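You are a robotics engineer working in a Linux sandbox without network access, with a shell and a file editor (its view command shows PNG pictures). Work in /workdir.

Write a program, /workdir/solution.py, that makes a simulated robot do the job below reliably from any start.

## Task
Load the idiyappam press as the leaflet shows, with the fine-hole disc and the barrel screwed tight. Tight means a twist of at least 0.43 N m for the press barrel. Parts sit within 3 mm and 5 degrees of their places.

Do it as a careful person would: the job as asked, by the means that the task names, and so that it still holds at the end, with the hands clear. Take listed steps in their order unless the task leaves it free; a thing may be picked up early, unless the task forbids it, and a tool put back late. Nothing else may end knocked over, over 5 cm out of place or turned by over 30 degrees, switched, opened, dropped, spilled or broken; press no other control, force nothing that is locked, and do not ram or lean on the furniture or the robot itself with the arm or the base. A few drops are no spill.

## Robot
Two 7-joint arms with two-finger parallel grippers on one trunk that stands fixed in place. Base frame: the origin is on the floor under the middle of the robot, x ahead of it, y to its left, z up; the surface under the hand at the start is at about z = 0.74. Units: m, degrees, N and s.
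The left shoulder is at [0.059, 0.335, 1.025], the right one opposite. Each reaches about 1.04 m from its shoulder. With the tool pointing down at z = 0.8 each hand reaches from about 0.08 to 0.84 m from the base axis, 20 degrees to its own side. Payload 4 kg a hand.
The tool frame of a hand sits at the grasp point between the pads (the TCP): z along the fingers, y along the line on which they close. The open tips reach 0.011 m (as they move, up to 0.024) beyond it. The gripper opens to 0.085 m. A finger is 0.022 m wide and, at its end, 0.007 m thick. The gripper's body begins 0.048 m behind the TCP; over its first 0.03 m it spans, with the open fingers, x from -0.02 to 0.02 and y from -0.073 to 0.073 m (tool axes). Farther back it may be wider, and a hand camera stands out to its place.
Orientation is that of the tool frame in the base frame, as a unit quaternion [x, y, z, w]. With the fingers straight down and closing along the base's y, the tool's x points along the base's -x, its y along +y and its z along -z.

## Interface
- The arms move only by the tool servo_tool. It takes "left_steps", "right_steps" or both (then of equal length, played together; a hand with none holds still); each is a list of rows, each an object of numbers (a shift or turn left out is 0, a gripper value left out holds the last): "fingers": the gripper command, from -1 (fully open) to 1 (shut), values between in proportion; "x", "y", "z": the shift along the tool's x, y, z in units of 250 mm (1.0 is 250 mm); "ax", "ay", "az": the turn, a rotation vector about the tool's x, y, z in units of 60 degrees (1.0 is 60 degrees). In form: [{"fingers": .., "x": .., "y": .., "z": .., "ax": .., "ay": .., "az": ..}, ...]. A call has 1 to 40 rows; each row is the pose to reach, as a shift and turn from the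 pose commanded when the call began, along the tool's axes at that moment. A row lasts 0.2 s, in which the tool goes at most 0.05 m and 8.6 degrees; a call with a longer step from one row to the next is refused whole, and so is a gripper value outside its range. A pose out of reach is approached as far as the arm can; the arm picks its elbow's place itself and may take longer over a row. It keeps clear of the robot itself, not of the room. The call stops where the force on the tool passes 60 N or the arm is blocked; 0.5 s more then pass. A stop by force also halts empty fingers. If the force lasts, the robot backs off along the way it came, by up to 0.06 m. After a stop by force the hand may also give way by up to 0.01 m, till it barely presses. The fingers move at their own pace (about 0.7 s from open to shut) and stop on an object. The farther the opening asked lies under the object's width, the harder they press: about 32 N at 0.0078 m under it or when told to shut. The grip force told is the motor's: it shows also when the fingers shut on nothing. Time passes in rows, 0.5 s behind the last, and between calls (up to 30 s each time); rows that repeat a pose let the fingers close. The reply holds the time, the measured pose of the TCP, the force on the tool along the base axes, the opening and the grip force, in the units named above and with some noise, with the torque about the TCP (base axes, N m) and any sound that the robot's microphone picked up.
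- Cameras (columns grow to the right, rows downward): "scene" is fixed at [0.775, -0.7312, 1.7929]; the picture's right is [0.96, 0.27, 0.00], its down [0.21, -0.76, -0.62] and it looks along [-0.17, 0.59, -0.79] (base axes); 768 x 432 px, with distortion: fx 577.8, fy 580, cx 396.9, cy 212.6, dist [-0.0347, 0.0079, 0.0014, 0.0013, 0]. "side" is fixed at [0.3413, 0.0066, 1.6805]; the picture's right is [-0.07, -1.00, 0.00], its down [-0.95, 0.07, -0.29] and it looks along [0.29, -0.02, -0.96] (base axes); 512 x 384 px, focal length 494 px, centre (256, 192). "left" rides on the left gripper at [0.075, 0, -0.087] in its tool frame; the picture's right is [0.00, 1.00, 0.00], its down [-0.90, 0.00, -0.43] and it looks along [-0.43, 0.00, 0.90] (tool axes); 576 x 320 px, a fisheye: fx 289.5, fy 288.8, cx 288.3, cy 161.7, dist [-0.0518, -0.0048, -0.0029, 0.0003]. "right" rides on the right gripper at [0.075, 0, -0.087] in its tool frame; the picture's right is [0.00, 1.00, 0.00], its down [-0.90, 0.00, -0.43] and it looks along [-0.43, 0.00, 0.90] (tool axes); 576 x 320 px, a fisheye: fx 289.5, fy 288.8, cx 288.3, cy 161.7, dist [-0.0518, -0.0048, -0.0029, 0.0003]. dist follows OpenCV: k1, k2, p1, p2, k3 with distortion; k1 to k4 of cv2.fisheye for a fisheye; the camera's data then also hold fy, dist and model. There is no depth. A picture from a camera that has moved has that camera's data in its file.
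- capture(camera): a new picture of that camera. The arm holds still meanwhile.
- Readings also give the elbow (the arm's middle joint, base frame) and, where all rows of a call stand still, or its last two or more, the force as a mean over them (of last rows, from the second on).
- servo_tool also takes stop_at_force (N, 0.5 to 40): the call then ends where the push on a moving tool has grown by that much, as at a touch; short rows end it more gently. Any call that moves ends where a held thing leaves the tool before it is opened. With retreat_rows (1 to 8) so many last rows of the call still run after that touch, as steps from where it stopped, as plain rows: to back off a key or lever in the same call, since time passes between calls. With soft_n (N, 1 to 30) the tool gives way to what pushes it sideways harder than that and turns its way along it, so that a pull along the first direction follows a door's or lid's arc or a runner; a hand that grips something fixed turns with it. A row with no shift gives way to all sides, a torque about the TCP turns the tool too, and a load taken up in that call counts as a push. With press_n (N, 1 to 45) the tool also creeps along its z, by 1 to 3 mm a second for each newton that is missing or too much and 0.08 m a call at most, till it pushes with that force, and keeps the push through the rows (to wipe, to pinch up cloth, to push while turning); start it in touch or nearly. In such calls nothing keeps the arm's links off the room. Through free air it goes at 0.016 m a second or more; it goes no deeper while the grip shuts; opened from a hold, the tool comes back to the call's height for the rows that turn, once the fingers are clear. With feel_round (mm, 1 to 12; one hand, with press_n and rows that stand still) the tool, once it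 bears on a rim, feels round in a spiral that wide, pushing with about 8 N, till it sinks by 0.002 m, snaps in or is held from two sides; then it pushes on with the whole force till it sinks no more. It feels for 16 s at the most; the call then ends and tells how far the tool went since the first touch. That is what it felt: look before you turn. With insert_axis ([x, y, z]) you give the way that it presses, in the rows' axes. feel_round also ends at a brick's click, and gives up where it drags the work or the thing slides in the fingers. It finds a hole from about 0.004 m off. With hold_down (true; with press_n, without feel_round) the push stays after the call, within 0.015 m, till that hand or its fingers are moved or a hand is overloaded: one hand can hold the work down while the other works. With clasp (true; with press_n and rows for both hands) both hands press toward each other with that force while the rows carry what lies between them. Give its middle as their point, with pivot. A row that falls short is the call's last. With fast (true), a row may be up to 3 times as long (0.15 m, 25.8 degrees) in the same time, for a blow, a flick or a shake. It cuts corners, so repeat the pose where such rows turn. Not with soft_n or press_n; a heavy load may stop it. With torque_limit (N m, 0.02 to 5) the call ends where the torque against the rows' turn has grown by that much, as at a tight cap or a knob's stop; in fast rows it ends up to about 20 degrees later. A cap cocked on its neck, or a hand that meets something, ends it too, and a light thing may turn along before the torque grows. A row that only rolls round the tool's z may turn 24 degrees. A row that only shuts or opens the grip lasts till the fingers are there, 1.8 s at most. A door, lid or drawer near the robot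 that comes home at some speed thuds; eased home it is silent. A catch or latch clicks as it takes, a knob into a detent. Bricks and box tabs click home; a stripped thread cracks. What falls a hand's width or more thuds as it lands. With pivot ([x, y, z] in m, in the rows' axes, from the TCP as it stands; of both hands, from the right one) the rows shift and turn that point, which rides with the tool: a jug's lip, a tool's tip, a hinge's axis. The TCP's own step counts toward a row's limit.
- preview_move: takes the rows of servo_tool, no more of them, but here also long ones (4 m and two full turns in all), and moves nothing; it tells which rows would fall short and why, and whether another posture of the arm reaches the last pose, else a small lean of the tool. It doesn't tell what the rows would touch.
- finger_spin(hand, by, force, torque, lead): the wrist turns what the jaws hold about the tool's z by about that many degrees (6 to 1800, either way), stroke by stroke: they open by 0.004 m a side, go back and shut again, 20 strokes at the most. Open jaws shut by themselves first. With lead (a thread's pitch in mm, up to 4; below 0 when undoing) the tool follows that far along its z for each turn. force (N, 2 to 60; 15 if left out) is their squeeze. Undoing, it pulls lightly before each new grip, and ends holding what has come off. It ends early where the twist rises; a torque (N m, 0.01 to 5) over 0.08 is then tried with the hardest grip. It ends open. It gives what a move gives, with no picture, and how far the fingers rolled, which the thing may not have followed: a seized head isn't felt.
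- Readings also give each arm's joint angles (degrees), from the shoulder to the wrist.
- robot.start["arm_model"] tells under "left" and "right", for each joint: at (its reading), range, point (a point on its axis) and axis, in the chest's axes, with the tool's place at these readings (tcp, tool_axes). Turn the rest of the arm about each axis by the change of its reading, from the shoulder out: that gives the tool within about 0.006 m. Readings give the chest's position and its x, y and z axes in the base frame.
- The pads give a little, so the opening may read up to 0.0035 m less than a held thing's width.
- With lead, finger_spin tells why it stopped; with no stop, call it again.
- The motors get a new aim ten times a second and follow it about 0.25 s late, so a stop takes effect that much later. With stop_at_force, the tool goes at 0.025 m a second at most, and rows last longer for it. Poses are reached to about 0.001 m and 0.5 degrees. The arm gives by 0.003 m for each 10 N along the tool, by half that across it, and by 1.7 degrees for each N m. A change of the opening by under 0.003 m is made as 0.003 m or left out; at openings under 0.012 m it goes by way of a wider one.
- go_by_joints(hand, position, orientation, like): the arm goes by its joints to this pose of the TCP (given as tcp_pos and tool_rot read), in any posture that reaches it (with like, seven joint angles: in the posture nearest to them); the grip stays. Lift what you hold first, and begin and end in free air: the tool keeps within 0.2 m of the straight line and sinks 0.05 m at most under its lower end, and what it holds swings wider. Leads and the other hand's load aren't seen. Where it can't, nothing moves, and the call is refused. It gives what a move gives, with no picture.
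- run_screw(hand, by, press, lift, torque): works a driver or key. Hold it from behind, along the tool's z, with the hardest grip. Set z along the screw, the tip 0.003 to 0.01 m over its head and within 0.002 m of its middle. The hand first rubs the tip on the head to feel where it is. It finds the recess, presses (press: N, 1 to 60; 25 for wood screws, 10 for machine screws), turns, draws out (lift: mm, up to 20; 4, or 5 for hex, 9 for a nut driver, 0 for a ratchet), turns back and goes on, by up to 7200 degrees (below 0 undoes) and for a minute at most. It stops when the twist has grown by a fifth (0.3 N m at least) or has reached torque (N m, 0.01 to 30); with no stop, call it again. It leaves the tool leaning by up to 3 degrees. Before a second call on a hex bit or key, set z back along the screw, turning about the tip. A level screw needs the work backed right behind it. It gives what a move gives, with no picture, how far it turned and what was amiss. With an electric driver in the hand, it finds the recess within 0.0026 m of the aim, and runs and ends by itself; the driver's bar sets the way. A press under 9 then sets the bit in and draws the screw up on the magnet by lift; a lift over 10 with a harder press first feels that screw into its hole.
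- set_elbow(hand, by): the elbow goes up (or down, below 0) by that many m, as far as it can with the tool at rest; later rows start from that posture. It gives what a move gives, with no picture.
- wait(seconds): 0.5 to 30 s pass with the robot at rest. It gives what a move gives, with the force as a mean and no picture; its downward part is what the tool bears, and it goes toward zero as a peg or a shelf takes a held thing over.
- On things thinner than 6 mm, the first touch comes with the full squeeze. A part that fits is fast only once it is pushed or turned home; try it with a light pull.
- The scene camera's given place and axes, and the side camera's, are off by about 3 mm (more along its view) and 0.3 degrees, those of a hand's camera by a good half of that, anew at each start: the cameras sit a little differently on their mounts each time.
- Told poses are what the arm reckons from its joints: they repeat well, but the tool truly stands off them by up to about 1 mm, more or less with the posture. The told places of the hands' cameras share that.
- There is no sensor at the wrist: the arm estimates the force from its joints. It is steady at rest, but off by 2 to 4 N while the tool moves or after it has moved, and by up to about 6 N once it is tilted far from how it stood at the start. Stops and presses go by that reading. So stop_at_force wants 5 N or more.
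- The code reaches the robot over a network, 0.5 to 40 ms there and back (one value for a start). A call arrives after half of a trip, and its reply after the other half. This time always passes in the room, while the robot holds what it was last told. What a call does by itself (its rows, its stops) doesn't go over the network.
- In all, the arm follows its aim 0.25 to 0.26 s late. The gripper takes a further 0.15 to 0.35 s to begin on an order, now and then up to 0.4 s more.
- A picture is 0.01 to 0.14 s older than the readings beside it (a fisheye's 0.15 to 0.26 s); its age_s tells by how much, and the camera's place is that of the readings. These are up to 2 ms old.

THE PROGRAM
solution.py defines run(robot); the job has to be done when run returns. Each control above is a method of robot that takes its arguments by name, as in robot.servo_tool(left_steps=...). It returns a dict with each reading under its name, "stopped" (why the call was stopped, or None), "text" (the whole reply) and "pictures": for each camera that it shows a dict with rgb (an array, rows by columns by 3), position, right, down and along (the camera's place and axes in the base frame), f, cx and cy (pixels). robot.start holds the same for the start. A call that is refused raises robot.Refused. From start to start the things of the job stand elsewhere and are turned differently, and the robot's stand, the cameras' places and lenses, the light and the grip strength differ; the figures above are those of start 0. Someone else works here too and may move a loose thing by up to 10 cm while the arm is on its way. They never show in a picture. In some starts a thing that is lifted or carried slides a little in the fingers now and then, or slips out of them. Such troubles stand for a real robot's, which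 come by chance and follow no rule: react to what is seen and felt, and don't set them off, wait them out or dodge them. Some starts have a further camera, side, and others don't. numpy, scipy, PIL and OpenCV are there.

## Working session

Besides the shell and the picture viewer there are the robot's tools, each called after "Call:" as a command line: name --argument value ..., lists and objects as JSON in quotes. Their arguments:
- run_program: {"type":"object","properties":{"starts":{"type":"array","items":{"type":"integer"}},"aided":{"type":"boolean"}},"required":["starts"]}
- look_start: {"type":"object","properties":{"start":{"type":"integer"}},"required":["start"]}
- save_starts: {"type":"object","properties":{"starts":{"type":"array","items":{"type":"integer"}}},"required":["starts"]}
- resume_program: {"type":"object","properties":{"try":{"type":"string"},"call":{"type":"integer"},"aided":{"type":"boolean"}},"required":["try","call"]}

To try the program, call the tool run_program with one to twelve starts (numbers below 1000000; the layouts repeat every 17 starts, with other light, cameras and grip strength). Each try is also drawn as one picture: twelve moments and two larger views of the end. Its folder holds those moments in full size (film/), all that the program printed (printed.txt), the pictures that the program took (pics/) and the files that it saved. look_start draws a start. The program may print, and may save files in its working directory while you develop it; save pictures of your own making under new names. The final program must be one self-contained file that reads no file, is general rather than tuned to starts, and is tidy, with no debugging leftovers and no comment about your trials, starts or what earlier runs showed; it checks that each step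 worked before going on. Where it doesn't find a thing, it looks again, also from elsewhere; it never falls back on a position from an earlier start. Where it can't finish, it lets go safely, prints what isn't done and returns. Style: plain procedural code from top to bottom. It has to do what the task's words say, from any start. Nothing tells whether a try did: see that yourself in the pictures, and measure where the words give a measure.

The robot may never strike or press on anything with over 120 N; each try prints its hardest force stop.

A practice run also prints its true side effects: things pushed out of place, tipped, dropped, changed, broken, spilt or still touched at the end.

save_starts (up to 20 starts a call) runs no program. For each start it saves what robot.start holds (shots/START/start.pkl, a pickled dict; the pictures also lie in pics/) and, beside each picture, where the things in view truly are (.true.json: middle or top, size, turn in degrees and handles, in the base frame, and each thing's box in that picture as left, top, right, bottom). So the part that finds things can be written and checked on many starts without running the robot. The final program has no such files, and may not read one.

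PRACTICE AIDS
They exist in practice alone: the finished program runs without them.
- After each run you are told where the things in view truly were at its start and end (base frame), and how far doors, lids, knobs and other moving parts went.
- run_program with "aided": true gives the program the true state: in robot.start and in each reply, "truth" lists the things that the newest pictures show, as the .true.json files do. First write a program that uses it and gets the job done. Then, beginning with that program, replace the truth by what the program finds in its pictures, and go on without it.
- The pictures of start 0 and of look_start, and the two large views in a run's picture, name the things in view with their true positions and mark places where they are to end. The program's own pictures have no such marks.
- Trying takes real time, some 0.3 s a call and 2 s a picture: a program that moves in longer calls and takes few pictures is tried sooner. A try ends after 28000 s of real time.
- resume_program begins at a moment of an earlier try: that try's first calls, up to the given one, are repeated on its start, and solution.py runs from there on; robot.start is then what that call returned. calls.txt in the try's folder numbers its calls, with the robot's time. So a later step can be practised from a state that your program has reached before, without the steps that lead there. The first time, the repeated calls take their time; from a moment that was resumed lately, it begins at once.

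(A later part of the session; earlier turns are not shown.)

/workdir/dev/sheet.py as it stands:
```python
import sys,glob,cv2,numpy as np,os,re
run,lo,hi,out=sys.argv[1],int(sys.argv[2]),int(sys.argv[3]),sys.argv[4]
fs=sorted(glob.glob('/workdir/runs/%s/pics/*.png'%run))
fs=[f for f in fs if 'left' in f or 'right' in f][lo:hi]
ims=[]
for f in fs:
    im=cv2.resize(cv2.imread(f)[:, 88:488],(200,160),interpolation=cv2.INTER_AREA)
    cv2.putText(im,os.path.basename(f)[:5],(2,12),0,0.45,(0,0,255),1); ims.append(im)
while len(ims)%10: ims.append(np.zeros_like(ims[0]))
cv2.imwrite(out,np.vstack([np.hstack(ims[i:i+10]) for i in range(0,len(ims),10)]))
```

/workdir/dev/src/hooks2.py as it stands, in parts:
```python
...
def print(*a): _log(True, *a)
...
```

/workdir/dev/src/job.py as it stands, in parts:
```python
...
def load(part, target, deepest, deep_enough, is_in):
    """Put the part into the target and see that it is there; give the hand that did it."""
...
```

View /workdir/runs/082_start271/film.png

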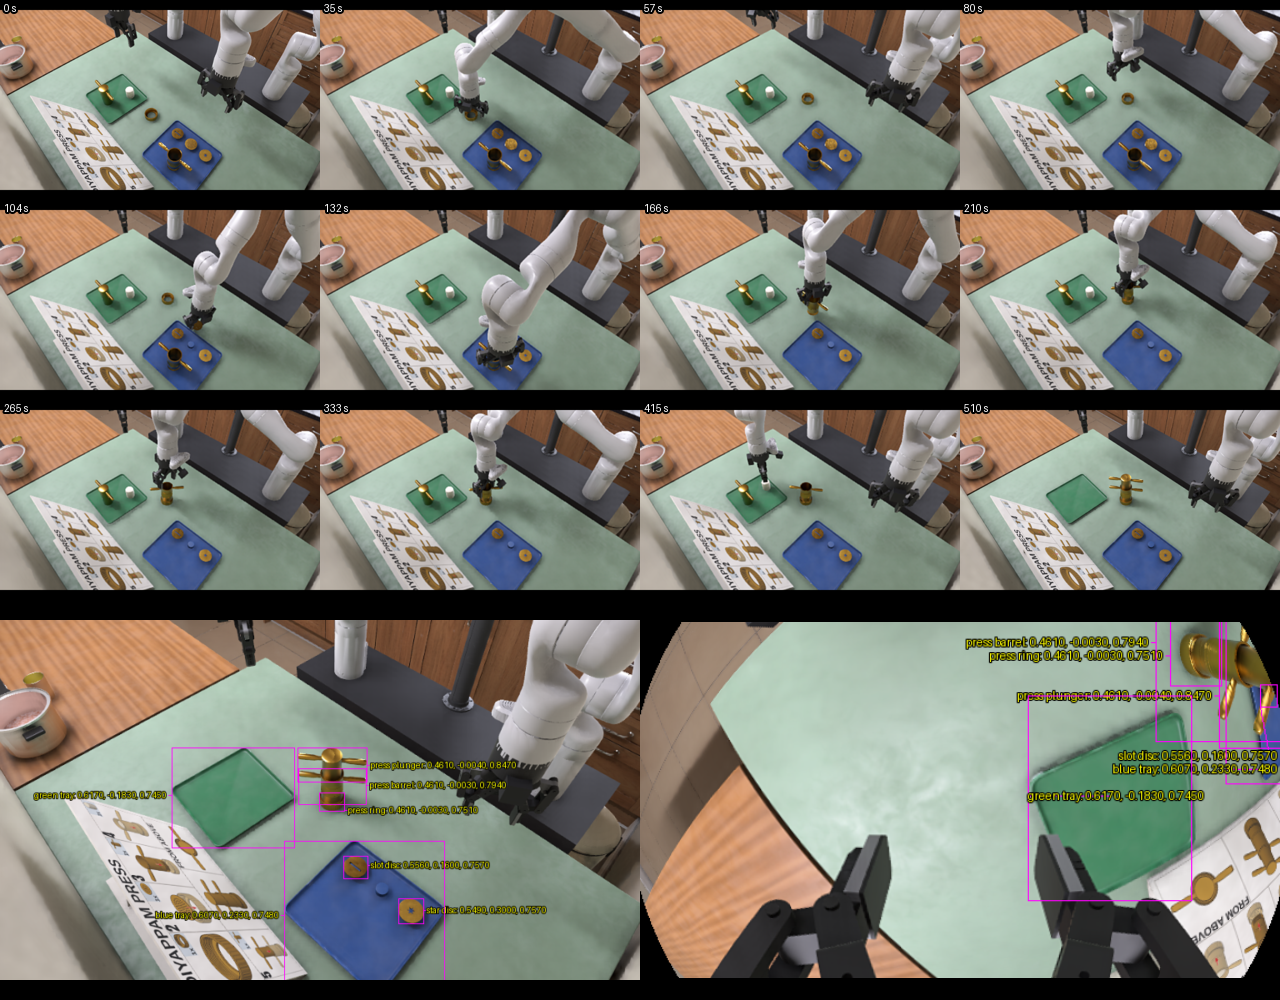

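```bash
cd /workdir; python dev/sheet.py 082_start271 52 92 dev/s271.png; sed -n 270,332p runs/082_start271/calls.txt | tr '\n' ';'; grep -h "dough roll middle" -r runs/08*/printed.txt | head -2; cat dev/src/motion.py
```

```text
270 402.6 s servo_tool;271 402.6 s capture;272 403.8 s servo_tool;273 405.3 s servo_tool;274 405.3 s capture;275 406.6 s servo_tool;276 406.6 s capture;277 409.1 s servo_tool;278 409.1 s capture;279 410.0 s servo_tool;280 411.1 s servo_tool;281 411.1 s capture;282 412.1 s servo_tool;283 413.0 s servo_tool;284 414.1 s servo_tool;285 415.2 s servo_tool;286 416.7 s servo_tool;287 417.8 s servo_tool;288 419.1 s servo_tool;289 420.2 s servo_tool;290 421.3 s servo_tool;291 422.4 s servo_tool;292 423.5 s servo_tool;293 424.6 s servo_tool;294 425.7 s servo_tool;295 426.8 s servo_tool;296 427.9 s servo_tool;297 429.0 s servo_tool;298 430.1 s servo_tool;299 431.2 s servo_tool;300 432.4 s servo_tool;301 433.5 s servo_tool;302 434.6 s servo_tool;303 435.7 s servo_tool;304 436.8 s servo_tool;305 436.8 s capture;306 438.2 s servo_tool;307 438.2 s capture;308 439.4 s servo_tool;309 439.4 s capture;310 440.6 s servo_tool;311 440.6 s capture;312 441.8 s servo_tool;313 441.8 s capture;314 443.0 s servo_tool;315 443.0 s capture;316 444.2 s servo_tool;317 444.2 s capture;318 445.4 s servo_tool;319 445.4 s capture;320 447.4 s servo_tool;321 447.4 s capture;322 449.0 s servo_tool;323 449.0 s capture;324 451.0 s servo_tool;325 451.9 s servo_tool;326 455.8 s servo_tool;327 456.7 s servo_tool;328 458.2 s servo_tool;329 459.7 s servo_tool;330 460.8 s servo_tool;331 460.8 s capture;332 463.2 s servo_tool;"""Load the idiyappam press: ring, fine-hole disc, barrel screwed tight, dough, plunger in line with the handles.

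The parts are found by fitting their outlines in the hand cameras' pictures.
A pose is (x, y, z, yaw, lean toward x, lean toward y) of the TCP, in m and degrees; all angles 0 means fingers down.
A part's place is its middle and its axes, z along its length and x along its handles.
"""
import cv2
import numpy as np
from scipy.spatial.transform import Rotation

# What the program knows at the moment: the last reply, the hands' aims, the parts' places and what is held.
now = {}


# ---------------------------------------------------------------- moving the hands

DOWN = np.diag([-1.0, 1.0, -1.0])
SHOULDER = {'left': np.array([0.059, 0.335, 1.025]), 'right': np.array([0.059, -0.335, 1.025])}
SIDE = {'left': 1, 'right': -1}
WRIST_TO_TCP = 0.3095
REACH = 0.722
OPEN = 0.085


def heading(degrees):
    return np.array([np.cos(np.radians(degrees)), np.sin(np.radians(degrees))])


def bearing(v):
    return np.degrees(np.arctan2(v[1], v[0]))


def nearest(angle, wanted, period=360.0):
    """The angle, give or take whole periods, that lies nearest to the wanted one."""
    return wanted + (angle - wanted + period / 2) % period - period / 2


def pose_of(xy, z, yaw, lean=(0.0, 0.0)):
    return np.array([xy[0], xy[1], z, yaw, lean[0], lean[1]], float)


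def axes_of(pose):
    lean = Rotation.from_rotvec([pose[5], -pose[4], 0.0], degrees=True)
    return (lean * Rotation.from_euler('z', pose[3], degrees=True)).as_matrix() @ DOWN


def reading(hand, name):
    return np.array(now['reply'][hand + '_' + name], float)


def measured(hand):
    """The hand's pose as the readings have it."""
    axes = Rotation.from_quat(reading(hand, 'tool_rot')).as_matrix()
    out = axes[:2, 2]
    lean = np.degrees(np.arctan2(np.linalg.norm(out), -axes[2, 2])) * out / (np.linalg.norm(out) + 1e-12)
    flat = axes_of(pose_of((0, 0), 0, 0, lean)) @ DOWN
    yaw = bearing((flat.T @ axes @ DOWN)[:2, 0])
    place = reading(hand, 'tcp_pos')
    return pose_of(place, place[2], nearest(yaw, now['aim'][hand][3]), lean)


def tip_length(gap):
    """How far the fingertips reach beyond the TCP at this opening."""
    return np.sqrt(0.057 ** 2 - (gap / 2 - 0.0055) ** 2) - 0.0324


def in_reach(hand, pose, point=(0.0, 0.0, 0.0)):
    """The pose that brings this point of the tool to the given one, leaning outward just as far as the arm needs."""
    pose = pose.copy()
    out = pose[:2] - SHOULDER[hand][:2]
    for _ in range(70):
        if np.linalg.norm(pose[:3] - axes_of(pose) @ np.add(point, [0, 0, WRIST_TO_TCP]) - SHOULDER[hand]) < REACH:
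            break
        pose[4:] += 0.5 * out / np.linalg.norm(out)
    pose[:3] -= axes_of(pose) @ point
    return pose


def play(hand, poses, gap=None, **options):
    """Play the poses as the rows of one call; tell whether it ran to its end."""
    start = now['aim'][hand]
    back = axes_of(start).T
    rows = []
    for pose in poses:
        if np.allclose(pose[4:], start[4:]):
            turn = np.array([0.0, 0.0, start[3] - pose[3]])
        else:
            turn = Rotation.from_matrix(back @ axes_of(pose)).as_rotvec(degrees=True)
        values = np.r_[back @ (pose[:3] - start[:3]) / 0.25, turn / 60]
        rows.append(dict(zip(('x', 'y', 'z', 'ax', 'ay', 'az'), values.tolist())))
        if gap is not None:
            rows[-1]['fingers'] = float(np.clip(1 - 2 * gap / OPEN, -1, 1))
    now['reply'] = now['robot'].servo_tool(**{hand + '_steps': rows}, **options)
    now['aim'][hand] = poses[-1].copy()
    if now['reply']['stopped']:
        now['aim'][hand] = measured(hand)
    return not now['reply']['stopped']


def glide(hand, goal, speed=0.2, gap=None, spin=40.0, **options):
    """Go to the goal in a straight line; tell whether nothing stopped the hand."""
    start = now['aim'][hand].copy()
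    change = goal - start
    if not np.allclose(change[[0, 1, 2, 4, 5]], 0):
        spin = min(spin, 40.0)
    seconds = max(np.linalg.norm(change[:3]) / speed, (abs(change[3]) + np.linalg.norm(change[4:])) / spin)
    count = max(1, int(np.ceil(seconds / 0.2)))
    poses = [start + change * (i + 1) / count for i in range(count)] + [goal]
    most = 40 if np.allclose(change[4:], 0) else 20
    for first in range(0, len(poses), most):
        if not play(hand, poses[first:first + most], gap, **options):
            return False
    return True


def move(hand, goal, speed=0.2, gap=None, **options):
    """Glide to the goal and correct until the readings agree; tell whether the hand is there."""
    for _ in range(3):
        if not glide(hand, goal, speed, gap, **options):
            return False
        actual = measured(hand)
        if np.linalg.norm((actual - goal)[:3]) < 0.0016 and np.abs(actual - goal)[3:].max() < 1.2:
            return True
        now['aim'][hand] = actual
    return np.linalg.norm((actual - goal)[:3]) < 0.004


def shifted(hand, dz=0.0, dyaw=0.0):
    return now['aim'][hand] + [0, 0, dz, dyaw, 0, 0]


def fingers(hand, gap):
    """Ask for this opening; give the one reached."""
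    play(hand, [now['aim'][hand]] * 3, gap)
    return float(reading(hand, 'finger_gap'))


def tuck_elbow(hand):
    """Bring the elbow back up where turning the wrist has swung it out."""
    out = now['aim'][hand][:2] - SHOULDER[hand][:2]
    if (reading(hand, 'elbow') - SHOULDER[hand])[:2] @ heading(bearing(out) + 90 * SIDE[hand]) > 0.08:
        now['reply'] = now['robot'].set_elbow(hand=hand, by=0.3)


def take_posture(hand, pose, like=(-13, 31, -49, 82, 23, 79, 143)):
    """Go to the pose by the joints; where the arm finds no way there, aim a little higher."""
    for rise in np.linspace(0, 0.035, 8):
        try:
            now['reply'] = now['robot'].go_by_joints(
                hand=hand, position=(pose[:3] + [0, 0, rise]).tolist(), like=list(like),
                orientation=Rotation.from_matrix(axes_of(pose)).as_quat().tolist())
        except now['robot'].Refused:
            continue
        now['aim'][hand] = pose.copy()
        now['aim'][hand] = measured(hand)
        return
    raise RuntimeError(f'the {hand} arm finds no way to its posture')
```

View /workdir/dev/s271.png

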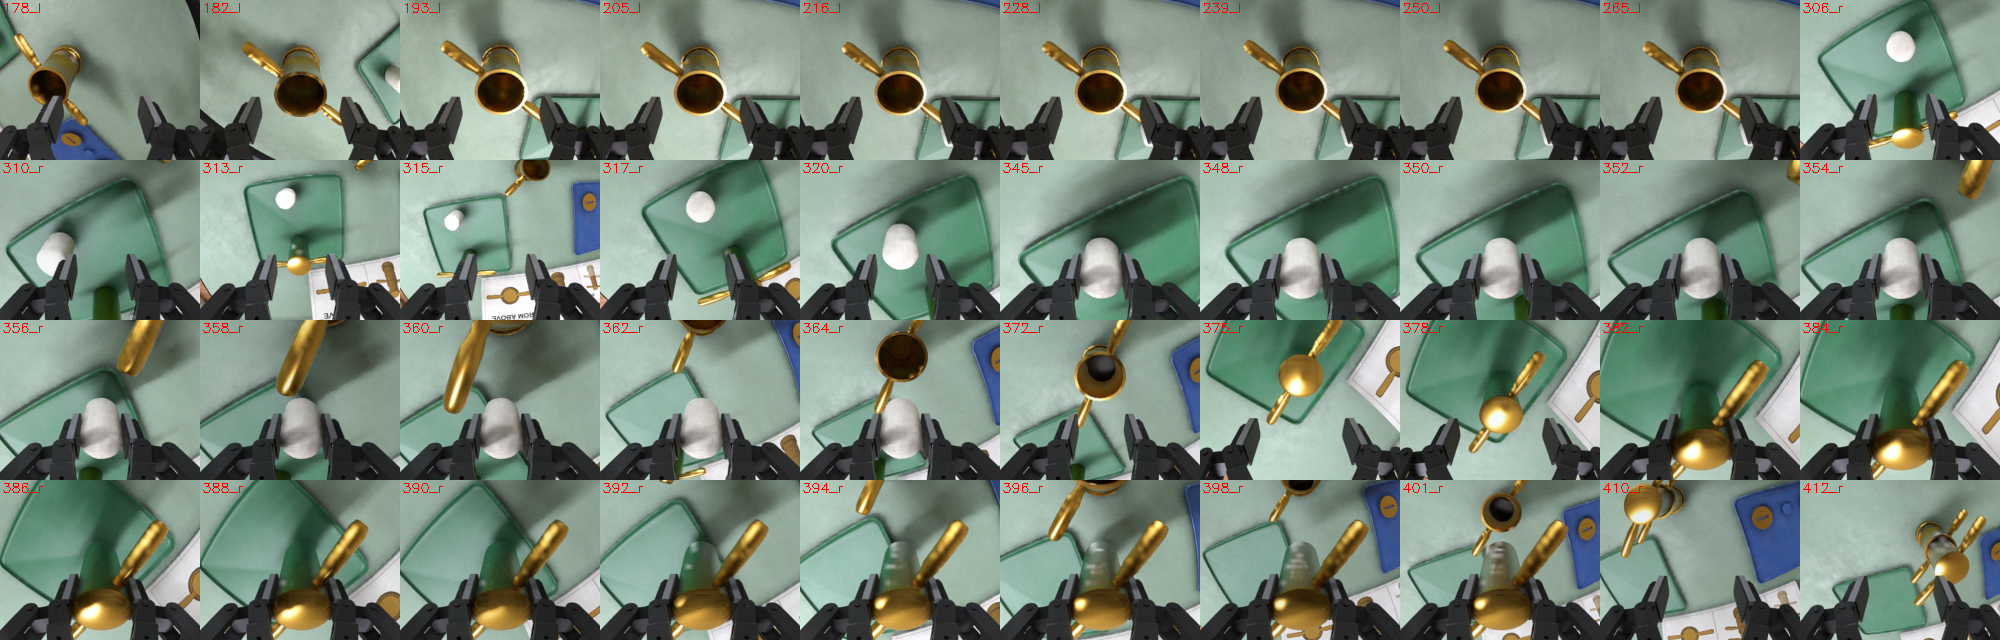

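```bash
cd /workdir; cat > dev/t_low.py <<'E'
import glob,pickle,numpy as np
from collections import Counter
c=Counter()
for f in sorted(glob.glob('runs/0[4-7]*/data.pkl')):
    try: D=pickle.load(open(f,'rb'))
    except Exception: continue
    if not D or 'all_truth' not in D[-1]: continue
    t=D[-1]['all_truth']
    if not all(k in t for k in ('dough','plunger','barrel')): continue
    if np.linalg.norm((np.array(t['plunger']['centre'])-t['barrel']['centre'])[:2])>0.004: continue
    key=(t['dough']['centre'][2],t['plunger']['centre'][2],t['dough'].get('tilt'),t['plunger'].get('tilt'),tuple(t['dough'].get('size',())))
    c[key]+=1
    if key[:2]!=(0.772,0.849): print(f,key,np.round(1000*(np.array(t['dough']['centre'])-t['barrel']['centre'])[:2]))
print(c)
print(t['dough'])
E
timeout 300 python dev/t_low.py
```

```text
runs/047_start124/data.pkl (0.771, 0.846, 0, 0, (0.038, 0.038, 0.052)) [-1.  2.]
Counter({(0.772, 0.849, 0, 0, (0.038, 0.038, 0.052)): 141, (0.771, 0.846, 0, 0, (0.038, 0.038, 0.052)): 1, (0.772, 0.849, 180, 0, (0.038, 0.038, 0.052)): 1})
{'name': 'dough roll', 'centre': [0.457, 0.001, 0.772], 'size': [0.038, 0.038, 0.052], 'yaw': -77.0, 'tilt': 0, 'foot_top_z': [0.746, 0.798]}
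```

```bash
cd /workdir; python - <<'E'
import pickle
D=pickle.load(open('runs/047_start124/data.pkl','rb'))
last=None
for i,d in enumerate(D):
    t=d['all_truth']
    if 'dough' in t and i>len(D)-32: print(i,d['tag'][:40],t['dough']['centre'],t['dough']['size'],t['dough'].get('foot_top_z'),t['dough']['tilt'],'|',t['plunger']['centre'],t['plunger'].get('foot_top_z'),t['barrel']['centre'])
E
grep -n "LOWERED\|DOUGHIN\|STANDS" runs/047_start124/full.txt; tail -22 runs/047_start124/full.txt | cut -c1-260; cat runs/047_start124/printed.txt | tail
```

```text
64 view<find<pick<load [0.623, -0.266, 0.77] [0.038, 0.038, 0.052] [0.744, 0.796] 0 | [0.714, -0.232, 0.795] [0.744, 0.846] [0.456, -0.011, 0.794]
65 pick<load<load_dough [0.623, -0.266, 0.77] [0.038, 0.038, 0.052] [0.744, 0.796] 0 | [0.714, -0.232, 0.795] [0.744, 0.846] [0.456, -0.011, 0.794]
66 still_held<still_held<take_hold<pick [0.623, -0.267, 0.768] [0.038, 0.038, 0.052] [0.742, 0.794] 0 | [0.714, -0.232, 0.795] [0.744, 0.846] [0.456, -0.011, 0.794]
67 still_held<still_held<shift_held<carry [0.624, -0.267, 0.796] [0.038, 0.038, 0.052] [0.769, 0.822] 1 | [0.714, -0.232, 0.795] [0.744, 0.846] [0.456, -0.011, 0.794]
68 still_held<still_held<shift_held<carry [0.614, -0.241, 0.796] [0.038, 0.038, 0.052] [0.769, 0.822] 1 | [0.714, -0.232, 0.795] [0.744, 0.846] [0.456, -0.011, 0.794]
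69 still_held<still_held<shift_held<carry [0.605, -0.217, 0.796] [0.038, 0.038, 0.052] [0.769, 0.822] 1 | [0.714, -0.232, 0.795] [0.744, 0.846] [0.456, -0.011, 0.794]
70 still_held<still_held<shift_held<carry [0.595, -0.191, 0.795] [0.038, 0.038, 0.052] [0.769, 0.822] 1 | [0.714, -0.232, 0.795] [0.744, 0.846] [0.456, -0.011, 0.794]
71 still_held<still_held<shift_held<carry [0.586, -0.165, 0.796] [0.038, 0.038, 0.052] [0.769, 0.822] 1 | [0.714, -0.232, 0.795] [0.744, 0.846] [0.456, -0.011, 0.794]
72 still_held<still_held<shift_held<carry [0.576, -0.14, 0.796] [0.038, 0.038, 0.052] [0.77, 0.823] 1 | [0.714, -0.232, 0.795] [0.744, 0.846] [0.456, -0.011, 0.794]
73 still_held<still_held<shift_held<carry [0.567, -0.114, 0.796] [0.038, 0.038, 0.052] [0.769, 0.822] 1 | [0.714, -0.232, 0.795] [0.744, 0.846] [0.456, -0.011, 0.794]
74 still_held<still_held<shift_held<carry [0.557, -0.09, 0.794] [0.038, 0.038, 0.052] [0.767, 0.822] 4 | [0.714, -0.232, 0.795] [0.744, 0.846] [0.456, -0.011, 0.794]
75 still_held<still_held<shift_held<carry [0.547, -0.065, 0.794] [0.038, 0.038, 0.052] [0.766, 0.822] 4 | [0.714, -0.232, 0.795] [0.744, 0.846] [0.456, -0.011, 0.794]
76 still_held<still_held<shift_held<bring_o [0.546, -0.065, 0.879] [0.038, 0.038, 0.052] [0.851, 0.907] 4 | [0.714, -0.232, 0.795] [0.744, 0.846] [0.456, -0.011, 0.794]
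77 still_held<still_held<shift_held<bring_o [0.504, -0.04, 0.878] [0.038, 0.038, 0.052] [0.849, 0.906] 6 | [0.714, -0.232, 0.795] [0.744, 0.846] [0.456, -0.011, 0.794]
78 view<dough_is_in<dough_is_in<load [0.454, -0.01, 0.771] [0.038, 0.038, 0.052] [0.745, 0.797] 0 | [0.714, -0.232, 0.795] [0.744, 0.846] [0.456, -0.011, 0.794]
79 view<find<pick<load [0.454, -0.01, 0.771] [0.038, 0.038, 0.052] [0.745, 0.797] 0 | [0.714, -0.232, 0.795] [0.744, 0.846] [0.456, -0.011, 0.794]
80 pick<load<load_plunger [0.454, -0.01, 0.771] [0.038, 0.038, 0.052] [0.745, 0.797] 0 | [0.714, -0.232, 0.795] [0.744, 0.846] [0.456, -0.011, 0.794]
81 still_held<still_held<take_hold<pick [0.454, -0.01, 0.771] [0.038, 0.038, 0.052] [0.745, 0.797] 0 | [0.713, -0.233, 0.795] [0.744, 0.846] [0.456, -0.011, 0.794]
82 still_held<still_held<shift_held<carry [0.454, -0.01, 0.771] [0.038, 0.038, 0.052] [0.745, 0.797] 0 | [0.712, -0.234, 0.816] [0.765, 0.868] [0.456, -0.011, 0.794]
83 still_held<still_held<shift_held<carry [0.454, -0.01, 0.771] [0.038, 0.038, 0.052] [0.745, 0.797] 0 | [0.69, -0.212, 0.817] [0.765, 0.868] [0.456, -0.011, 0.794]
84 still_held<still_held<shift_held<carry [0.454, -0.01, 0.771] [0.038, 0.038, 0.052] [0.745, 0.797] 0 | [0.669, -0.192, 0.818] [0.766, 0.869] [0.456, -0.011, 0.794]
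85 still_held<still_held<shift_held<carry [0.454, -0.01, 0.771] [0.038, 0.038, 0.052] [0.745, 0.797] 0 | [0.649, -0.17, 0.817] [0.765, 0.869] [0.456, -0.011, 0.794]
86 still_held<still_held<shift_held<carry [0.454, -0.01, 0.771] [0.038, 0.038, 0.052] [0.745, 0.797] 0 | [0.628, -0.149, 0.817] [0.765, 0.869] [0.456, -0.011, 0.794]
87 still_held<still_held<shift_held<carry [0.454, -0.01, 0.771] [0.038, 0.038, 0.052] [0.745, 0.797] 0 | [0.607, -0.129, 0.817] [0.766, 0.869] [0.456, -0.011, 0.794]
88 still_held<still_held<shift_held<carry [0.454, -0.01, 0.771] [0.038, 0.038, 0.052] [0.745, 0.797] 0 | [0.586, -0.108, 0.818] [0.766, 0.869] [0.456, -0.011, 0.794]
89 still_held<still_held<shift_held<carry [0.454, -0.01, 0.771] [0.038, 0.038, 0.052] [0.745, 0.797] 0 | [0.565, -0.086, 0.817] [0.766, 0.869] [0.456, -0.011, 0.794]
90 still_held<still_held<shift_held<carry [0.454, -0.01, 0.771] [0.038, 0.038, 0.052] [0.745, 0.797] 0 | [0.544, -0.065, 0.817] [0.766, 0.868] [0.456, -0.011, 0.794]
91 still_held<still_held<shift_held<bring_o [0.454, -0.01, 0.771] [0.038, 0.038, 0.052] [0.745, 0.797] 0 | [0.544, -0.065, 0.902] [0.851, 0.954] [0.456, -0.011, 0.794]
92 still_held<still_held<shift_held<bring_o [0.454, -0.01, 0.771] [0.038, 0.038, 0.052] [0.745, 0.797] 0 | [0.501, -0.04, 0.903] [0.851, 0.955] [0.456, -0.011, 0.794]
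93 view<stands_in<stands_in<plunger_is_in [0.454, -0.01, 0.771] [0.038, 0.038, 0.052] [0.745, 0.797] 0 | [0.455, -0.012, 0.846] [0.794, 0.897] [0.455, -0.012, 0.794]
94 view<stands_in<stands_in<plunger_is_in [0.454, -0.01, 0.771] [0.038, 0.038, 0.052] [0.745, 0.797] 0 | [0.455, -0.012, 0.846] [0.794, 0.897] [0.455, -0.012, 0.794]
43:LOWERED ring 0.7369
122:LOWERED disc 0.7639
187:LOWERED barrel 0.7513
197:STANDS barrel True [ 0.4492 -0.002   0.7975] err [-1.8  0.  -2.5] foot err [-1.8  0. ] yaw err 0.4 tilt 0.0/0
404:LOWERED dough 0.8181
410:DOUGHIN 78 True
461:LOWERED plunger 0.7998
471:STANDS plunger True [ 0.455  -0.0125  0.8412] err [ 0.  -0.5 -4.8] foot err [ 0.  -0.5] yaw err 0.5 tilt 0.0/0
PIC 92 call 367 still_held<still_held<shift_held<bring_over
HELD 92 plunger True [ 0.5003 -0.0399  0.9003] err [-0.7  0.1 -2.7] foot err [-0.7  0.5] yaw err -0.2 tilt 0.5/1 m 0.76 off [-0.2 -0.7 34.3]
SEEN 92 press 0.012 [ 0.4545 -0.0117  0.7935] err [-1.5 -0.7 -0.5] foot err [-1.5 -0.7] yaw err -0.1 tilt 0.0/0 m 0.95 bring_over<insert<load<load_plunger
   496.1 R bring_over<insert<load<load_plunger [ 0.455  -0.0113  0.9343] [-31.4  -0.6   0.4] err [-1.2 -0.5  0.8] [-0.1  0.1  0.4] gap 0.0416 38.5 F [-1.7, -0.9, -5.6] Mz 0.14 E [ 0.27 -0.24  1.38] [ 25  34 -22  83  12  65 100]   
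   497.0 R insert<load<load_plunger [ 0.455  -0.0113  0.9343] [-31.4  -0.6   0.4] err [-1.1 -0.6  0.5] [-0.1  0.   0.5] gap 0.0416 38.5 F [-1.8, -0.9, -5.7] Mz 0.13 E [ 0.27 -0.24  1.38] [ 25  34 -22  83  12  65 100]   
   499.2 R touch_down<lower<lower<insert [ 0.455  -0.0113  0.8848] [-31.4  -0.6   0.4] err [-0.2 -0.2 36.9] [-0.1  0.   0.5] gap 0.0416 38.5 F [1.0, 0.1, -4.8] Mz 0.07 E [ 0.28 -0.23  1.37] [ 25  35 -21  84  12  63 100] {'stop_at_force': 5} STOP stopped in row
   503.8 R touch_down<lower<lower<insert [ 0.455  -0.0113  0.8848] [-31.4  -0.6   0.4] err [-0.3 -0.1  0.3] [-0.1  0.2 -0.3] gap 0.0416 38.5 F [1.6, 1.5, -2.2] Mz 0.28 E [ 0.29 -0.22  1.36] [ 26  38 -21  87  14  58  98] {'stop_at_force': 5}  
LOWERED plunger 0.7998
   504.7 R load<load_plunger [ 0.455  -0.0113  0.8858] [-31.4  -0.6   0.4] err [-0.2 -0.  -0.7] [-0.1  0.  -0.4] gap 0.0416 38.0 F [1.0, 0.4, -3.4] Mz 0.27 E [ 0.29 -0.22  1.36] [ 26  38 -20  87  14  59  98]   
   506.2 R fingers<release<load<load_plunger [ 0.455  -0.0113  0.8858] [-31.4  -0.6   0.4] err [-0.4 -0.2  0.2] [-0.1  0.  -0.4] gap 0.0602 0.2 F [-1.5, -1.1, -0.4] Mz 0.2 E [ 0.29 -0.22  1.36] [ 26  38 -21  87  14  59  98]   
   507.8 R release<load<load_plunger [ 0.455  -0.0113  0.9308] [-31.4  -0.6   0.4] err [-0.8 -0.3  0. ] [-0.1  0.  -0.4] gap 0.0602 0.0 F [-0.9, 0.0, -3.2] Mz 0.1 E [ 0.28 -0.23  1.37] [ 26  35 -22  83  13  65  99]   
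   508.7 R travel<view<stands_in<stands_in [ 0.455  -0.0113  0.9425] [-31.4   0.    0. ] err [-0.4 -0.6 -0. ] [-0.1 -0.2 -0.3] gap 0.0602 0.0 F [-1.7, 0.1, -2.5] Mz 0.07 E [ 0.27 -0.23  1.37] [ 26  34 -22  82  13  67  99]   
   510.0 R travel<view<stands_in<stands_in [0.5468 0.0017 0.9475] [-31.4   0.    0. ] err [-0.4  0.1 -0.3] [-0.1  0.  -0.3] gap 0.0602 0.1 F [-1.1, -1.9, -2.0] Mz 0.11 E [ 0.33 -0.21  1.33] [ 25  44 -20  61  15  77 105]   
PIC 93 call 377 view<stands_in<stands_in<plunger_is_in
   511.6 R travel<view<stands_in<stands_in [ 0.4219 -0.0615  0.9475] [-31.4   0.    0. ] err [-0.6 -0.9  0.3] [-0.1 -0.  -0.1] gap 0.0602 0.0 F [-1.4, -0.1, -3.6] Mz -0.02 E [ 0.24 -0.27  1.4 ] [ 20  27 -24  94  12  62 101]   
PIC 94 call 379 view<stands_in<stands_in<plunger_is_in
SEEN 94 plunger 0.008 [ 0.455  -0.0125  0.8412] err [ 0.  -0.5 -4.8] foot err [ 0.  -0.5] yaw err 0.5 tilt 0.0/0 m 0.90 stands_in<stands_in<plunger_is_in<load
STANDS plunger True [ 0.455  -0.0125  0.8412] err [ 0.  -0.5 -4.8] foot err [ 0.  -0.5] yaw err 0.5 tilt 0.0/0
The press is loaded.
   512.7 L travel<clear_hands [0.42 0.32 0.98] [30.  0.  0.] err [ 0.2 -0.6  0.1] [ 0.3  0.3 -0.1] gap 0.0659 0.1 F [0.4, 0.5, -0.2] Mz 0.12 E [0.14 0.34 1.44] [  0  11  -2 107   0  62 148]   
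   514.8 R travel<clear_hands [ 0.42 -0.32  0.98] [-30.   0.   0.] err [-0.5  0.3  1.4] [ 0.2  0.1 -0.4] gap 0.0602 0.1 F [-0.9, -0.9, -1.8] Mz 0.23 E [ 0.14 -0.36  1.44] [-13  12 -18 106   5  62 144]   
END 515 s, 381 calls, 95 pictures
TWIST 0.76
 393.7 call 269 hunt right dough from pick<load<load_dough
The press is loaded.
END 515 s, 381 calls, 95 pictures
```

```bash
cd /workdir; for f in $(grep -l "hunt right dough" runs/0[4-7]*/printed.txt); do d=$(dirname $f); python - $d <<'E'
import sys,pickle
d=sys.argv[1]
try:
    D=pickle.load(open(d+'/data.pkl','rb')); t=D[-1]['all_truth']
    print(d,t['dough']['centre'],t['plunger']['centre'],t['barrel']['centre'],[l.strip()[:70] for l in open(d+'/printed.txt') if 'hunt right dough' in l][:1])
except Exception as e: print(d,e)
E
done | head -40; grep -n "slide_on_dough" runs/047_start124/full.txt | cut -c1-210; sed -n 398,410p runs/047_start124/full.txt | cut -c1-240
```

```text
runs/040_start100 [0.41, -0.237, 0.796] [0.744, -0.11, 0.795] [0.749, 0.317, 0.791] ['256.6 call 204 hunt right dough from experiment']
runs/040_start106 [0.46, -0.324, 0.759] [0.704, -0.226, 0.795] [0.705, 0.195, 0.791] ['207.4 call 177 hunt right dough from experiment']
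runs/040_start107 [0.41, -0.243, 0.798] [0.714, -0.232, 0.795] [0.698, 0.216, 0.791] ['207.7 call 176 hunt right dough from experiment']
runs/040_start108 [0.58, -0.175, 0.759] [0.765, -0.226, 0.795] [0.751, 0.189, 0.791] ['194.2 call 173 hunt right dough from experiment']
runs/040_start109 [0.41, -0.22, 0.788] [0.611, -0.237, 0.765] [0.659, 0.192, 0.791] ['212.4 call 183 hunt right dough from experiment']
runs/040_start110 [0.413, -0.233, 0.769] [0.702, -0.29, 0.795] [0.694, 0.128, 0.791] ['193.4 call 174 hunt right dough from experiment']
runs/041_start111 [0.411, -0.234, 0.766] [0.479, -0.074, 0.761] [0.647, 0.311, 0.769] ['133.8 call 108 hunt right dough from experiment']
runs/041_start112 [0.408, -0.236, 0.766] [0.608, -0.189, 0.816] [0.65, 0.02, 0.787] ['134.1 call 112 hunt right dough from experiment']
runs/041_start113 [0.409, -0.234, 0.766] [0.584, -0.249, 0.827] [0.566, 0.27, 0.77] ['101.0 call 77 hunt right dough from pick<experiment']
runs/041_start114 [0.411, -0.238, 0.766] [0.555, -0.213, 0.84] [0.417, 0.258, 0.765] ['135.5 call 111 hunt right dough from experiment']
runs/041_start115 [0.413, -0.232, 0.766] [0.597, -0.202, 0.824] [0.531, 0.234, 0.773] ['155.3 call 124 hunt right dough from experiment']
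runs/041_start116 [0.408, -0.24, 0.766] [0.609, -0.108, 0.838] [0.495, 0.36, 0.765] ['155.7 call 123 hunt right dough from experiment']
runs/046_start111 [0.408, -0.139, 0.766] [0.429, -0.22, 0.817] [0.512, 0.167, 0.787] ['150.9 call 128 hunt right dough from experiment']
runs/046_start113 [0.409, -0.139, 0.766] [0.449, -0.219, 0.817] [0.515, 0.132, 0.787] ['131.5 call 110 hunt right dough from experiment']
runs/046_start114 [0.408, -0.137, 0.766] [0.45, -0.22, 0.816] [0.412, 0.144, 0.787] ['130.3 call 106 hunt right dough from experiment']
runs/046_start115 [0.407, -0.137, 0.766] [0.431, -0.222, 0.816] [0.41, 0.2, 0.787] ['147.2 call 116 hunt right dough from experiment']
runs/046_start117 [0.412, -0.139, 0.765] [0.453, -0.241, 0.816] [0.574, 0.211, 0.788] ['151.7 call 123 hunt right dough from experiment']
runs/046_start118 [0.409, -0.137, 0.766] [0.43, -0.221, 0.816] [0.41, 0.139, 0.787] ['130.5 call 101 hunt right dough from experiment']
runs/047_start124 [0.454, -0.01, 0.771] [0.455, -0.012, 0.846] [0.455, -0.012, 0.794] ['393.7 call 269 hunt right dough from pick<load<load_dough']
runs/048_start115 [0.403, -0.077, 0.759] [0.41, -0.181, 0.816] [0.413, 0.185, 0.787] ['138.8 call 117 hunt right dough from experiment']
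runs/048_start130 [0.41, -0.119, 0.766] [0.43, -0.18, 0.817] [0.546, 0.127, 0.776] ['150.3 call 129 hunt right dough from experiment']
runs/048_start131 [0.409, -0.12, 0.766] [0.43, -0.18, 0.816] [0.415, 0.143, 0.787] ['135.9 call 114 hunt right dough from experiment']
runs/048_start133 [0.406, -0.112, 0.766] [0.45, -0.18, 0.817] [0.411, 0.18, 0.787] ['171.7 call 131 hunt right dough from experiment']
runs/048_start134 [0.405, -0.113, 0.766] [0.45, -0.181, 0.817] [0.411, 0.138, 0.787] ['171.2 call 141 hunt right dough from experiment']
runs/048_start135 [0.407, -0.116, 0.766] [0.41, -0.182, 0.817] [0.413, 0.146, 0.787] ['139.2 call 109 hunt right dough from experiment']
runs/050_start140 [0.454, 0.007, 0.772] [0.455, 0.005, 0.849] [0.455, 0.005, 0.794] ['386.2 call 263 hunt right dough from pick<load<load_dough']
runs/050_start141 [0.459, 0.003, 0.772] [0.46, 0.002, 0.849] [0.459, 0.002, 0.794] ['390.7 call 263 hunt right dough from pick<load<load_dough']
runs/050_start146 [0.46, -0.018, 0.772] [0.459, -0.018, 0.849] [0.459, -0.018, 0.794] ['388.4 call 275 hunt right dough from pick<load<load_dough']
runs/052_start162 [0.468, -0.008, 0.772] [0.468, -0.009, 0.849] [0.468, -0.009, 0.794] ['445.8 call 303 hunt right dough from pick<load<load_dough']
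runs/052_start164 [0.456, -0.006, 0.772] [0.457, -0.007, 0.849] [0.457, -0.007, 0.794] ['494.7 call 324 hunt right dough from pick<load<load_dough']
runs/055_start189 [0.456, 0.002, 0.772] [0.456, 0.002, 0.849] [0.455, 0.001, 0.794] ['408.9 call 270 hunt right dough from pick<load<load_dough']
runs/057_start1005 [0.46, -0.002, 0.772] [0.46, -0.001, 0.849] [0.461, -0.001, 0.794] ['412.1 call 269 hunt right dough from pick<load<load_dough']
runs/070_start1072 [0.455, -0.006, 0.772] [0.454, -0.005, 0.849] [0.455, -0.006, 0.794] ['552.8 call 410 hunt right dough from load<load_dough<load_dough']
runs/070_start1073 [0.471, -0.008, 0.867] [0.657, -0.186, 0.795] [0.451, 0.003, 0.794] ['450.1 call 322 hunt right dough from load<load_dough<load_dough']
runs/070_start1074 [0.477, -0.067, 0.759] [0.699, -0.308, 0.795] [0.465, -0.004, 0.794] ['449.0 call 328 hunt right dough from load<load_dough<load_dough']
runs/070_start1075 [0.455, 0.0, 0.772] [0.454, -0.001, 0.849] [0.454, -0.001, 0.794] ['454.9 call 322 hunt right dough from load<load_dough<load_dough']
runs/070_start1076 [0.468, -0.013, 0.772] [0.531, -0.031, 0.794] [0.47, -0.011, 0.794] ['558.5 call 385 hunt right dough from load<load_dough<load_dough']
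runs/070_start1078 [0.446, 0.004, 0.853] [0.511, 0.019, 0.904] [0.451, 0.002, 0.794] ['443.9 call 315 hunt right dough from pick<load<load_dough<load_dough']
runs/070_start1079 [0.46, 0.001, 0.772] [0.193, 0.42, 0.021] [0.459, 0.0, 0.794] ['524.5 call 393 hunt right dough from load<load_dough<load_dough']
340:   404.5 R fingers<set_dough_gap<slide_on_dough<close_on [ 0.6206 -0.2658  0.8275] [-30.   0.   0.] err [ 0.6 -0.4 -0.2] [-0.1  0.1  0.1] gap 0.0451 0.0 F [-0.6, -0.9, -1.4] Mz 0.08 E [ 0.37 -0.35  1.31] [ 
341:   406.0 R fingers<set_dough_gap<slide_on_dough<close_on [ 0.6206 -0.2658  0.8275] [-30.   0.   0.] err [ 0.6 -0.3 -0.2] [-0.1  0.1  0.1] gap 0.0339 0.0 F [-0.5, -0.9, -1.5] Mz 0.09 E [ 0.37 -0.35  1.31] [ 
342:   407.2 R fingers<set_dough_gap<slide_on_dough<close_on [ 0.6206 -0.2658  0.8275] [-30.   0.   0.] err [ 0.6 -0.4 -0.2] [-0.1  0.1  0.1] gap 0.0339 0.1 F [-0.5, -1.0, -1.5] Mz 0.08 E [ 0.37 -0.35  1.31] [ 
343:   408.5 R slide_on_dough<close_on<pick<load [ 0.6206 -0.2658  0.8232] [-30.   0.   0.] err [ 0.8  0.1 -0.9] [-0.1  0.1  0.1] gap 0.0339 0.1 F [-1.1, -1.5, -1.4] Mz 0.05 E [ 0.37 -0.35  1.31] [ -3  48 -18  
344:   409.8 R slide_on_dough<close_on<pick<load [ 0.6206 -0.2658  0.8189] [-30.   0.   0.] err [ 0.9  0.3 -0.2] [-0.1  0.1  0.1] gap 0.0339 0.1 F [-0.5, -0.7, -1.6] Mz -0.01 E [ 0.37 -0.35  1.3 ] [ -3  49 -18 
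345:   411.3 R slide_on_dough<close_on<pick<load [ 0.6206 -0.2658  0.8145] [-30.   0.   0.] err [0.5 0.1 0.3] [-0.1  0.3  0.1] gap 0.0346 0.7 F [-1.2, -0.2, -0.6] Mz 0.09 E [ 0.38 -0.35  1.3 ] [ -3  49 -18  78 
346:   412.6 R slide_on_dough<close_on<pick<load [ 0.6206 -0.2658  0.8102] [-30.   0.   0.] err [1.2 0.3 1.9] [-0.1  0.2 -0.1] gap 0.0346 1.0 F [-1.0, -0.6, 2.0] Mz 0.11 E [ 0.38 -0.35  1.3 ] [ -3  49 -18  78  
347:   413.9 R slide_on_dough<close_on<pick<load [ 0.6206 -0.2658  0.8058] [-30.   0.   0.] err [1.4 0.4 2.6] [-0.1  0.3  0.1] gap 0.0349 2.1 F [-0.8, -0.9, 1.0] Mz 0.08 E [ 0.38 -0.35  1.3 ] [ -3  50 -18  78  
348:   415.3 R slide_on_dough<close_on<pick<load [ 0.6206 -0.2658  0.8015] [-30.   0.   0.] err [1.4 0.4 3.8] [-0.1  0.5  0.1] gap 0.0349 2.2 F [-0.4, -1.0, 4.0] Mz 0.26 E [ 0.38 -0.35  1.3 ] [ -3  50 -18  79  
349:   416.6 R slide_on_dough<close_on<pick<load [ 0.6206 -0.2658  0.7972] [-30.   0.   0.] err [1.8 0.2 5.5] [-0.1  0.5 -0. ] gap 0.0349 2.4 F [-1.1, -1.3, 5.8] Mz 0.15 E [ 0.38 -0.35  1.3 ] [ -3  50 -18  79  
350:   418.8 R fingers<slide_on_dough<close_on<pick [ 0.6206 -0.2658  0.7972] [-30.   0.   0.] err [1.8 0.2 5.9] [-0.1  0.6 -0. ] gap 0.0454 0.1 F [0.2, -0.4, -2.6] Mz 0.12 E [ 0.38 -0.35  1.3 ] [ -3  50 -18  7
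351:   420.7 R slide_on_dough<close_on<pick<load [ 0.6206 -0.2658  0.8275] [-30.   0.   0.] err [0.5 0.2 0.2] [-0.1  0.2  0.2] gap 0.0454 0.1 F [-1.0, -1.2, -3.0] Mz 0.14 E [ 0.37 -0.36  1.31] [ -4  48 -18  78 
352:   421.8 R fingers<set_dough_gap<slide_on_dough<close_on [ 0.6206 -0.2658  0.8275] [-30.   0.   0.] err [ 0.4  0.2 -0.2] [-0.1  0.1  0.2] gap 0.0454 0.0 F [-1.0, -1.4, -3.0] Mz 0.14 E [ 0.37 -0.36  1.31] [ 
353:   423.4 R fingers<set_dough_gap<slide_on_dough<close_on [ 0.6206 -0.2658  0.8275] [-30.   0.   0.] err [ 0.4  0.2 -0.2] [-0.1  0.1  0.2] gap 0.0346 0.1 F [-1.0, -1.4, -3.0] Mz 0.15 E [ 0.37 -0.36  1.31] [ 
354:   424.5 R fingers<set_dough_gap<slide_on_dough<close_on [ 0.6206 -0.2658  0.8275] [-30.   0.   0.] err [ 0.4  0.2 -0.2] [-0.1  0.2  0.2] gap 0.0346 0.1 F [-1.0, -1.3, -3.0] Mz 0.14 E [ 0.37 -0.36  1.31] [ 
355:   425.8 R slide_on_dough<close_on<pick<load [ 0.6206 -0.2658  0.8232] [-30.   0.   0.] err [0.7 0.3 0.4] [-0.1  0.1  0.2] gap 0.0346 0.0 F [0.0, -1.3, -2.7] Mz 0.19 E [ 0.37 -0.36  1.3 ] [ -4  48 -18  78  
356:   427.1 R slide_on_dough<close_on<pick<load [ 0.6206 -0.2658  0.8189] [-30.   0.   0.] err [1.1 0.5 0.1] [-0.1  0.1  0.2] gap 0.0346 0.0 F [0.5, -1.1, -1.9] Mz 0.14 E [ 0.38 -0.36  1.3 ] [ -4  49 -18  78  
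357:   428.4 R slide_on_dough<close_on<pick<load [ 0.6206 -0.2658  0.8145] [-30.   0.   0.] err [ 0.8  0.4 -0.4] [-0.1  0.1  0.2] gap 0.0346 0.1 F [0.8, -0.6, -2.1] Mz 0.24 E [ 0.38 -0.36  1.3 ] [ -4  49 -18  7
358:   429.8 R slide_on_dough<close_on<pick<load [ 0.6206 -0.2658  0.8102] [-30.   0.   0.] err [1.  0.2 0.6] [-0.1  0.2  0.2] gap 0.0349 1.3 F [1.0, 0.8, 0.6] Mz 0.15 E [ 0.38 -0.36  1.3 ] [ -4  50 -18  78  17
359:   431.1 R slide_on_dough<close_on<pick<load [ 0.6206 -0.2658  0.8058] [-30.   0.   0.] err [0.9 0.5 0.4] [-0.1  0.1  0.3] gap 0.0349 1.7 F [0.5, 0.5, 0.2] Mz 0.12 E [ 0.38 -0.35  1.3 ] [ -3  50 -18  78  17
360:   432.4 R slide_on_dough<close_on<pick<load [ 0.6206 -0.2658  0.8015] [-30.   0.   0.] err [1.  0.5 0.5] [-0.1  0.2  0.2] gap 0.0349 1.7 F [-0.3, 0.6, 0.4] Mz 0.21 E [ 0.38 -0.36  1.3 ] [ -3  50 -18  78  1
361:   433.7 R slide_on_dough<close_on<pick<load [ 0.6206 -0.2658  0.7972] [-30.   0.   0.] err [1.  0.5 0.7] [-0.1  0.2  0.2] gap 0.0349 1.4 F [-1.1, 0.0, 0.4] Mz 0.14 E [ 0.38 -0.35  1.29] [ -3  51 -18  79  1
362:   435.1 R slide_on_dough<close_on<pick<load [ 0.6206 -0.2658  0.7928] [-30.   0.   0.] err [0.7 0.4 0.9] [-0.1  0.2  0.2] gap 0.0352 2.0 F [-1.1, -0.5, 0.7] Mz 0.1 E [ 0.38 -0.35  1.29] [ -3  51 -18  79  1
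363:   436.4 R slide_on_dough<close_on<pick<load [ 0.6206 -0.2658  0.7885] [-30.   0.   0.] err [1.2 0.6 0.5] [-0.1  0.2  0.2] gap 0.0352 2.3 F [-0.1, 0.3, 1.5] Mz 0.19 E [ 0.39 -0.35  1.29] [ -3  51 -18  79  1
PIC 77 call 328 still_held<still_held<shift_held<bring_over
HELD 77 dough True [ 0.5042 -0.0402  0.8741] err [ 0.2 -0.2 -3.9] foot err [-0.4  0.3] yaw err 0.0 tilt 1.8/6 m 0.86 off [-2.  -0.9 24.3]
SEEN 77 press 0.012 [ 0.4543 -0.011   0.7935] err [-1.7  0.  -0.5] foot err [-1.7  0. ] yaw err -0.1 tilt 0.0/0 m 0.96 bring_over<insert<load<load_dough
   454.5 R bring_over<insert<load<load_dough [ 0.4544 -0.01    0.8994] [-30.   -3.3   2. ] err [-0.8 -0.3  0.7] [ 0.1 -0.1  0.1] gap 0.0352 1.8 F [0.1, -1.4, -4.1] Mz 0.04 E [ 0.3  -0.23  1.36] [ 24  38 -22  84  11  62 103]   
   455.4 R insert<load<load_dough [ 0.4544 -0.01    0.8994] [-30.   -3.3   2. ] err [-0.5 -0.5  0.6] [-0.  -0.2  0.1] gap 0.0352 1.2 F [0.0, -1.3, -4.1] Mz 0.04 E [ 0.3  -0.23  1.36] [ 24  38 -22  84  11  62 103]   
   459.4 R touch_down<lower<lower<insert [ 0.4544 -0.01    0.8684] [-30.   -3.3   2. ] err [-0.3 -0.1  0.1] [-0.  -0.2  0.1] gap 0.0352 1.7 F [-2.7, -1.6, -2.2] Mz 0.12 E [ 0.31 -0.23  1.35] [ 24  40 -22  87  12  57 103] {'stop_at_force': 5
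LOWERED dough 0.8181
   460.3 R load<load_dough [ 0.4544 -0.01    0.8694] [-30.   -3.3   2. ] err [-0.3 -0.5  0.5] [-0.  -0.1  0.1] gap 0.0352 1.3 F [-2.7, -1.1, -3.0] Mz 0.15 E [ 0.31 -0.23  1.35] [ 24  40 -22  86  12  58 103]   
   461.8 R fingers<release<load<load_dough [ 0.4544 -0.01    0.8694] [-30.   -3.3   2. ] err [-0.3 -0.5  0.5] [-0.  -0.1  0.1] gap 0.0429 0.1 F [-2.8, -1.1, -2.3] Mz 0.15 E [ 0.31 -0.23  1.35] [ 24  40 -22  86  12  58 103]   
   463.3 R release<load<load_dough [ 0.4544 -0.01    0.9144] [-30.   -3.3   2. ] err [-0.7 -0.5  0.6] [-0.  -0.1  0.1] gap 0.0429 0.1 F [0.2, -1.0, -2.6] Mz 0.19 E [ 0.29 -0.24  1.36] [ 23  37 -23  83  11  64 103]   
   464.5 R travel<view<dough_is_in<dough_is_in [ 0.4846 -0.0285  0.891 ] [-30.   0.   0.] err [-0.4 -0.6  0.4] [-0.  -0.2  0.1] gap 0.0429 0.1 F [-2.1, -0.1, -1.5] Mz 0.2 E [ 0.3  -0.23  1.36] [ 23  39 -21  84  14  60 103]   
PIC 78 call 336 view<dough_is_in<dough_is_in<load
DOUGHIN 78 True
```

```bash
cd /workdir; python dev/sheet.py 082_start261 2 52 dev/s261.png; python dev/sheet.py 082_start269 18 48 dev/s269.png; python dev/sheet.py 082_start270 18 48 dev/s270.png; python - <<'E'
import cv2,numpy as np
a=cv2.imread('/workdir/dev/s269.png'); b=cv2.imread('/workdir/dev/s270.png')
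cv2.imwrite('/workdir/dev/s269_270.png',np.vstack([a,np.full((10,a.shape[1],3),255,np.uint8),b]))
E
```

```text
(no output)
```

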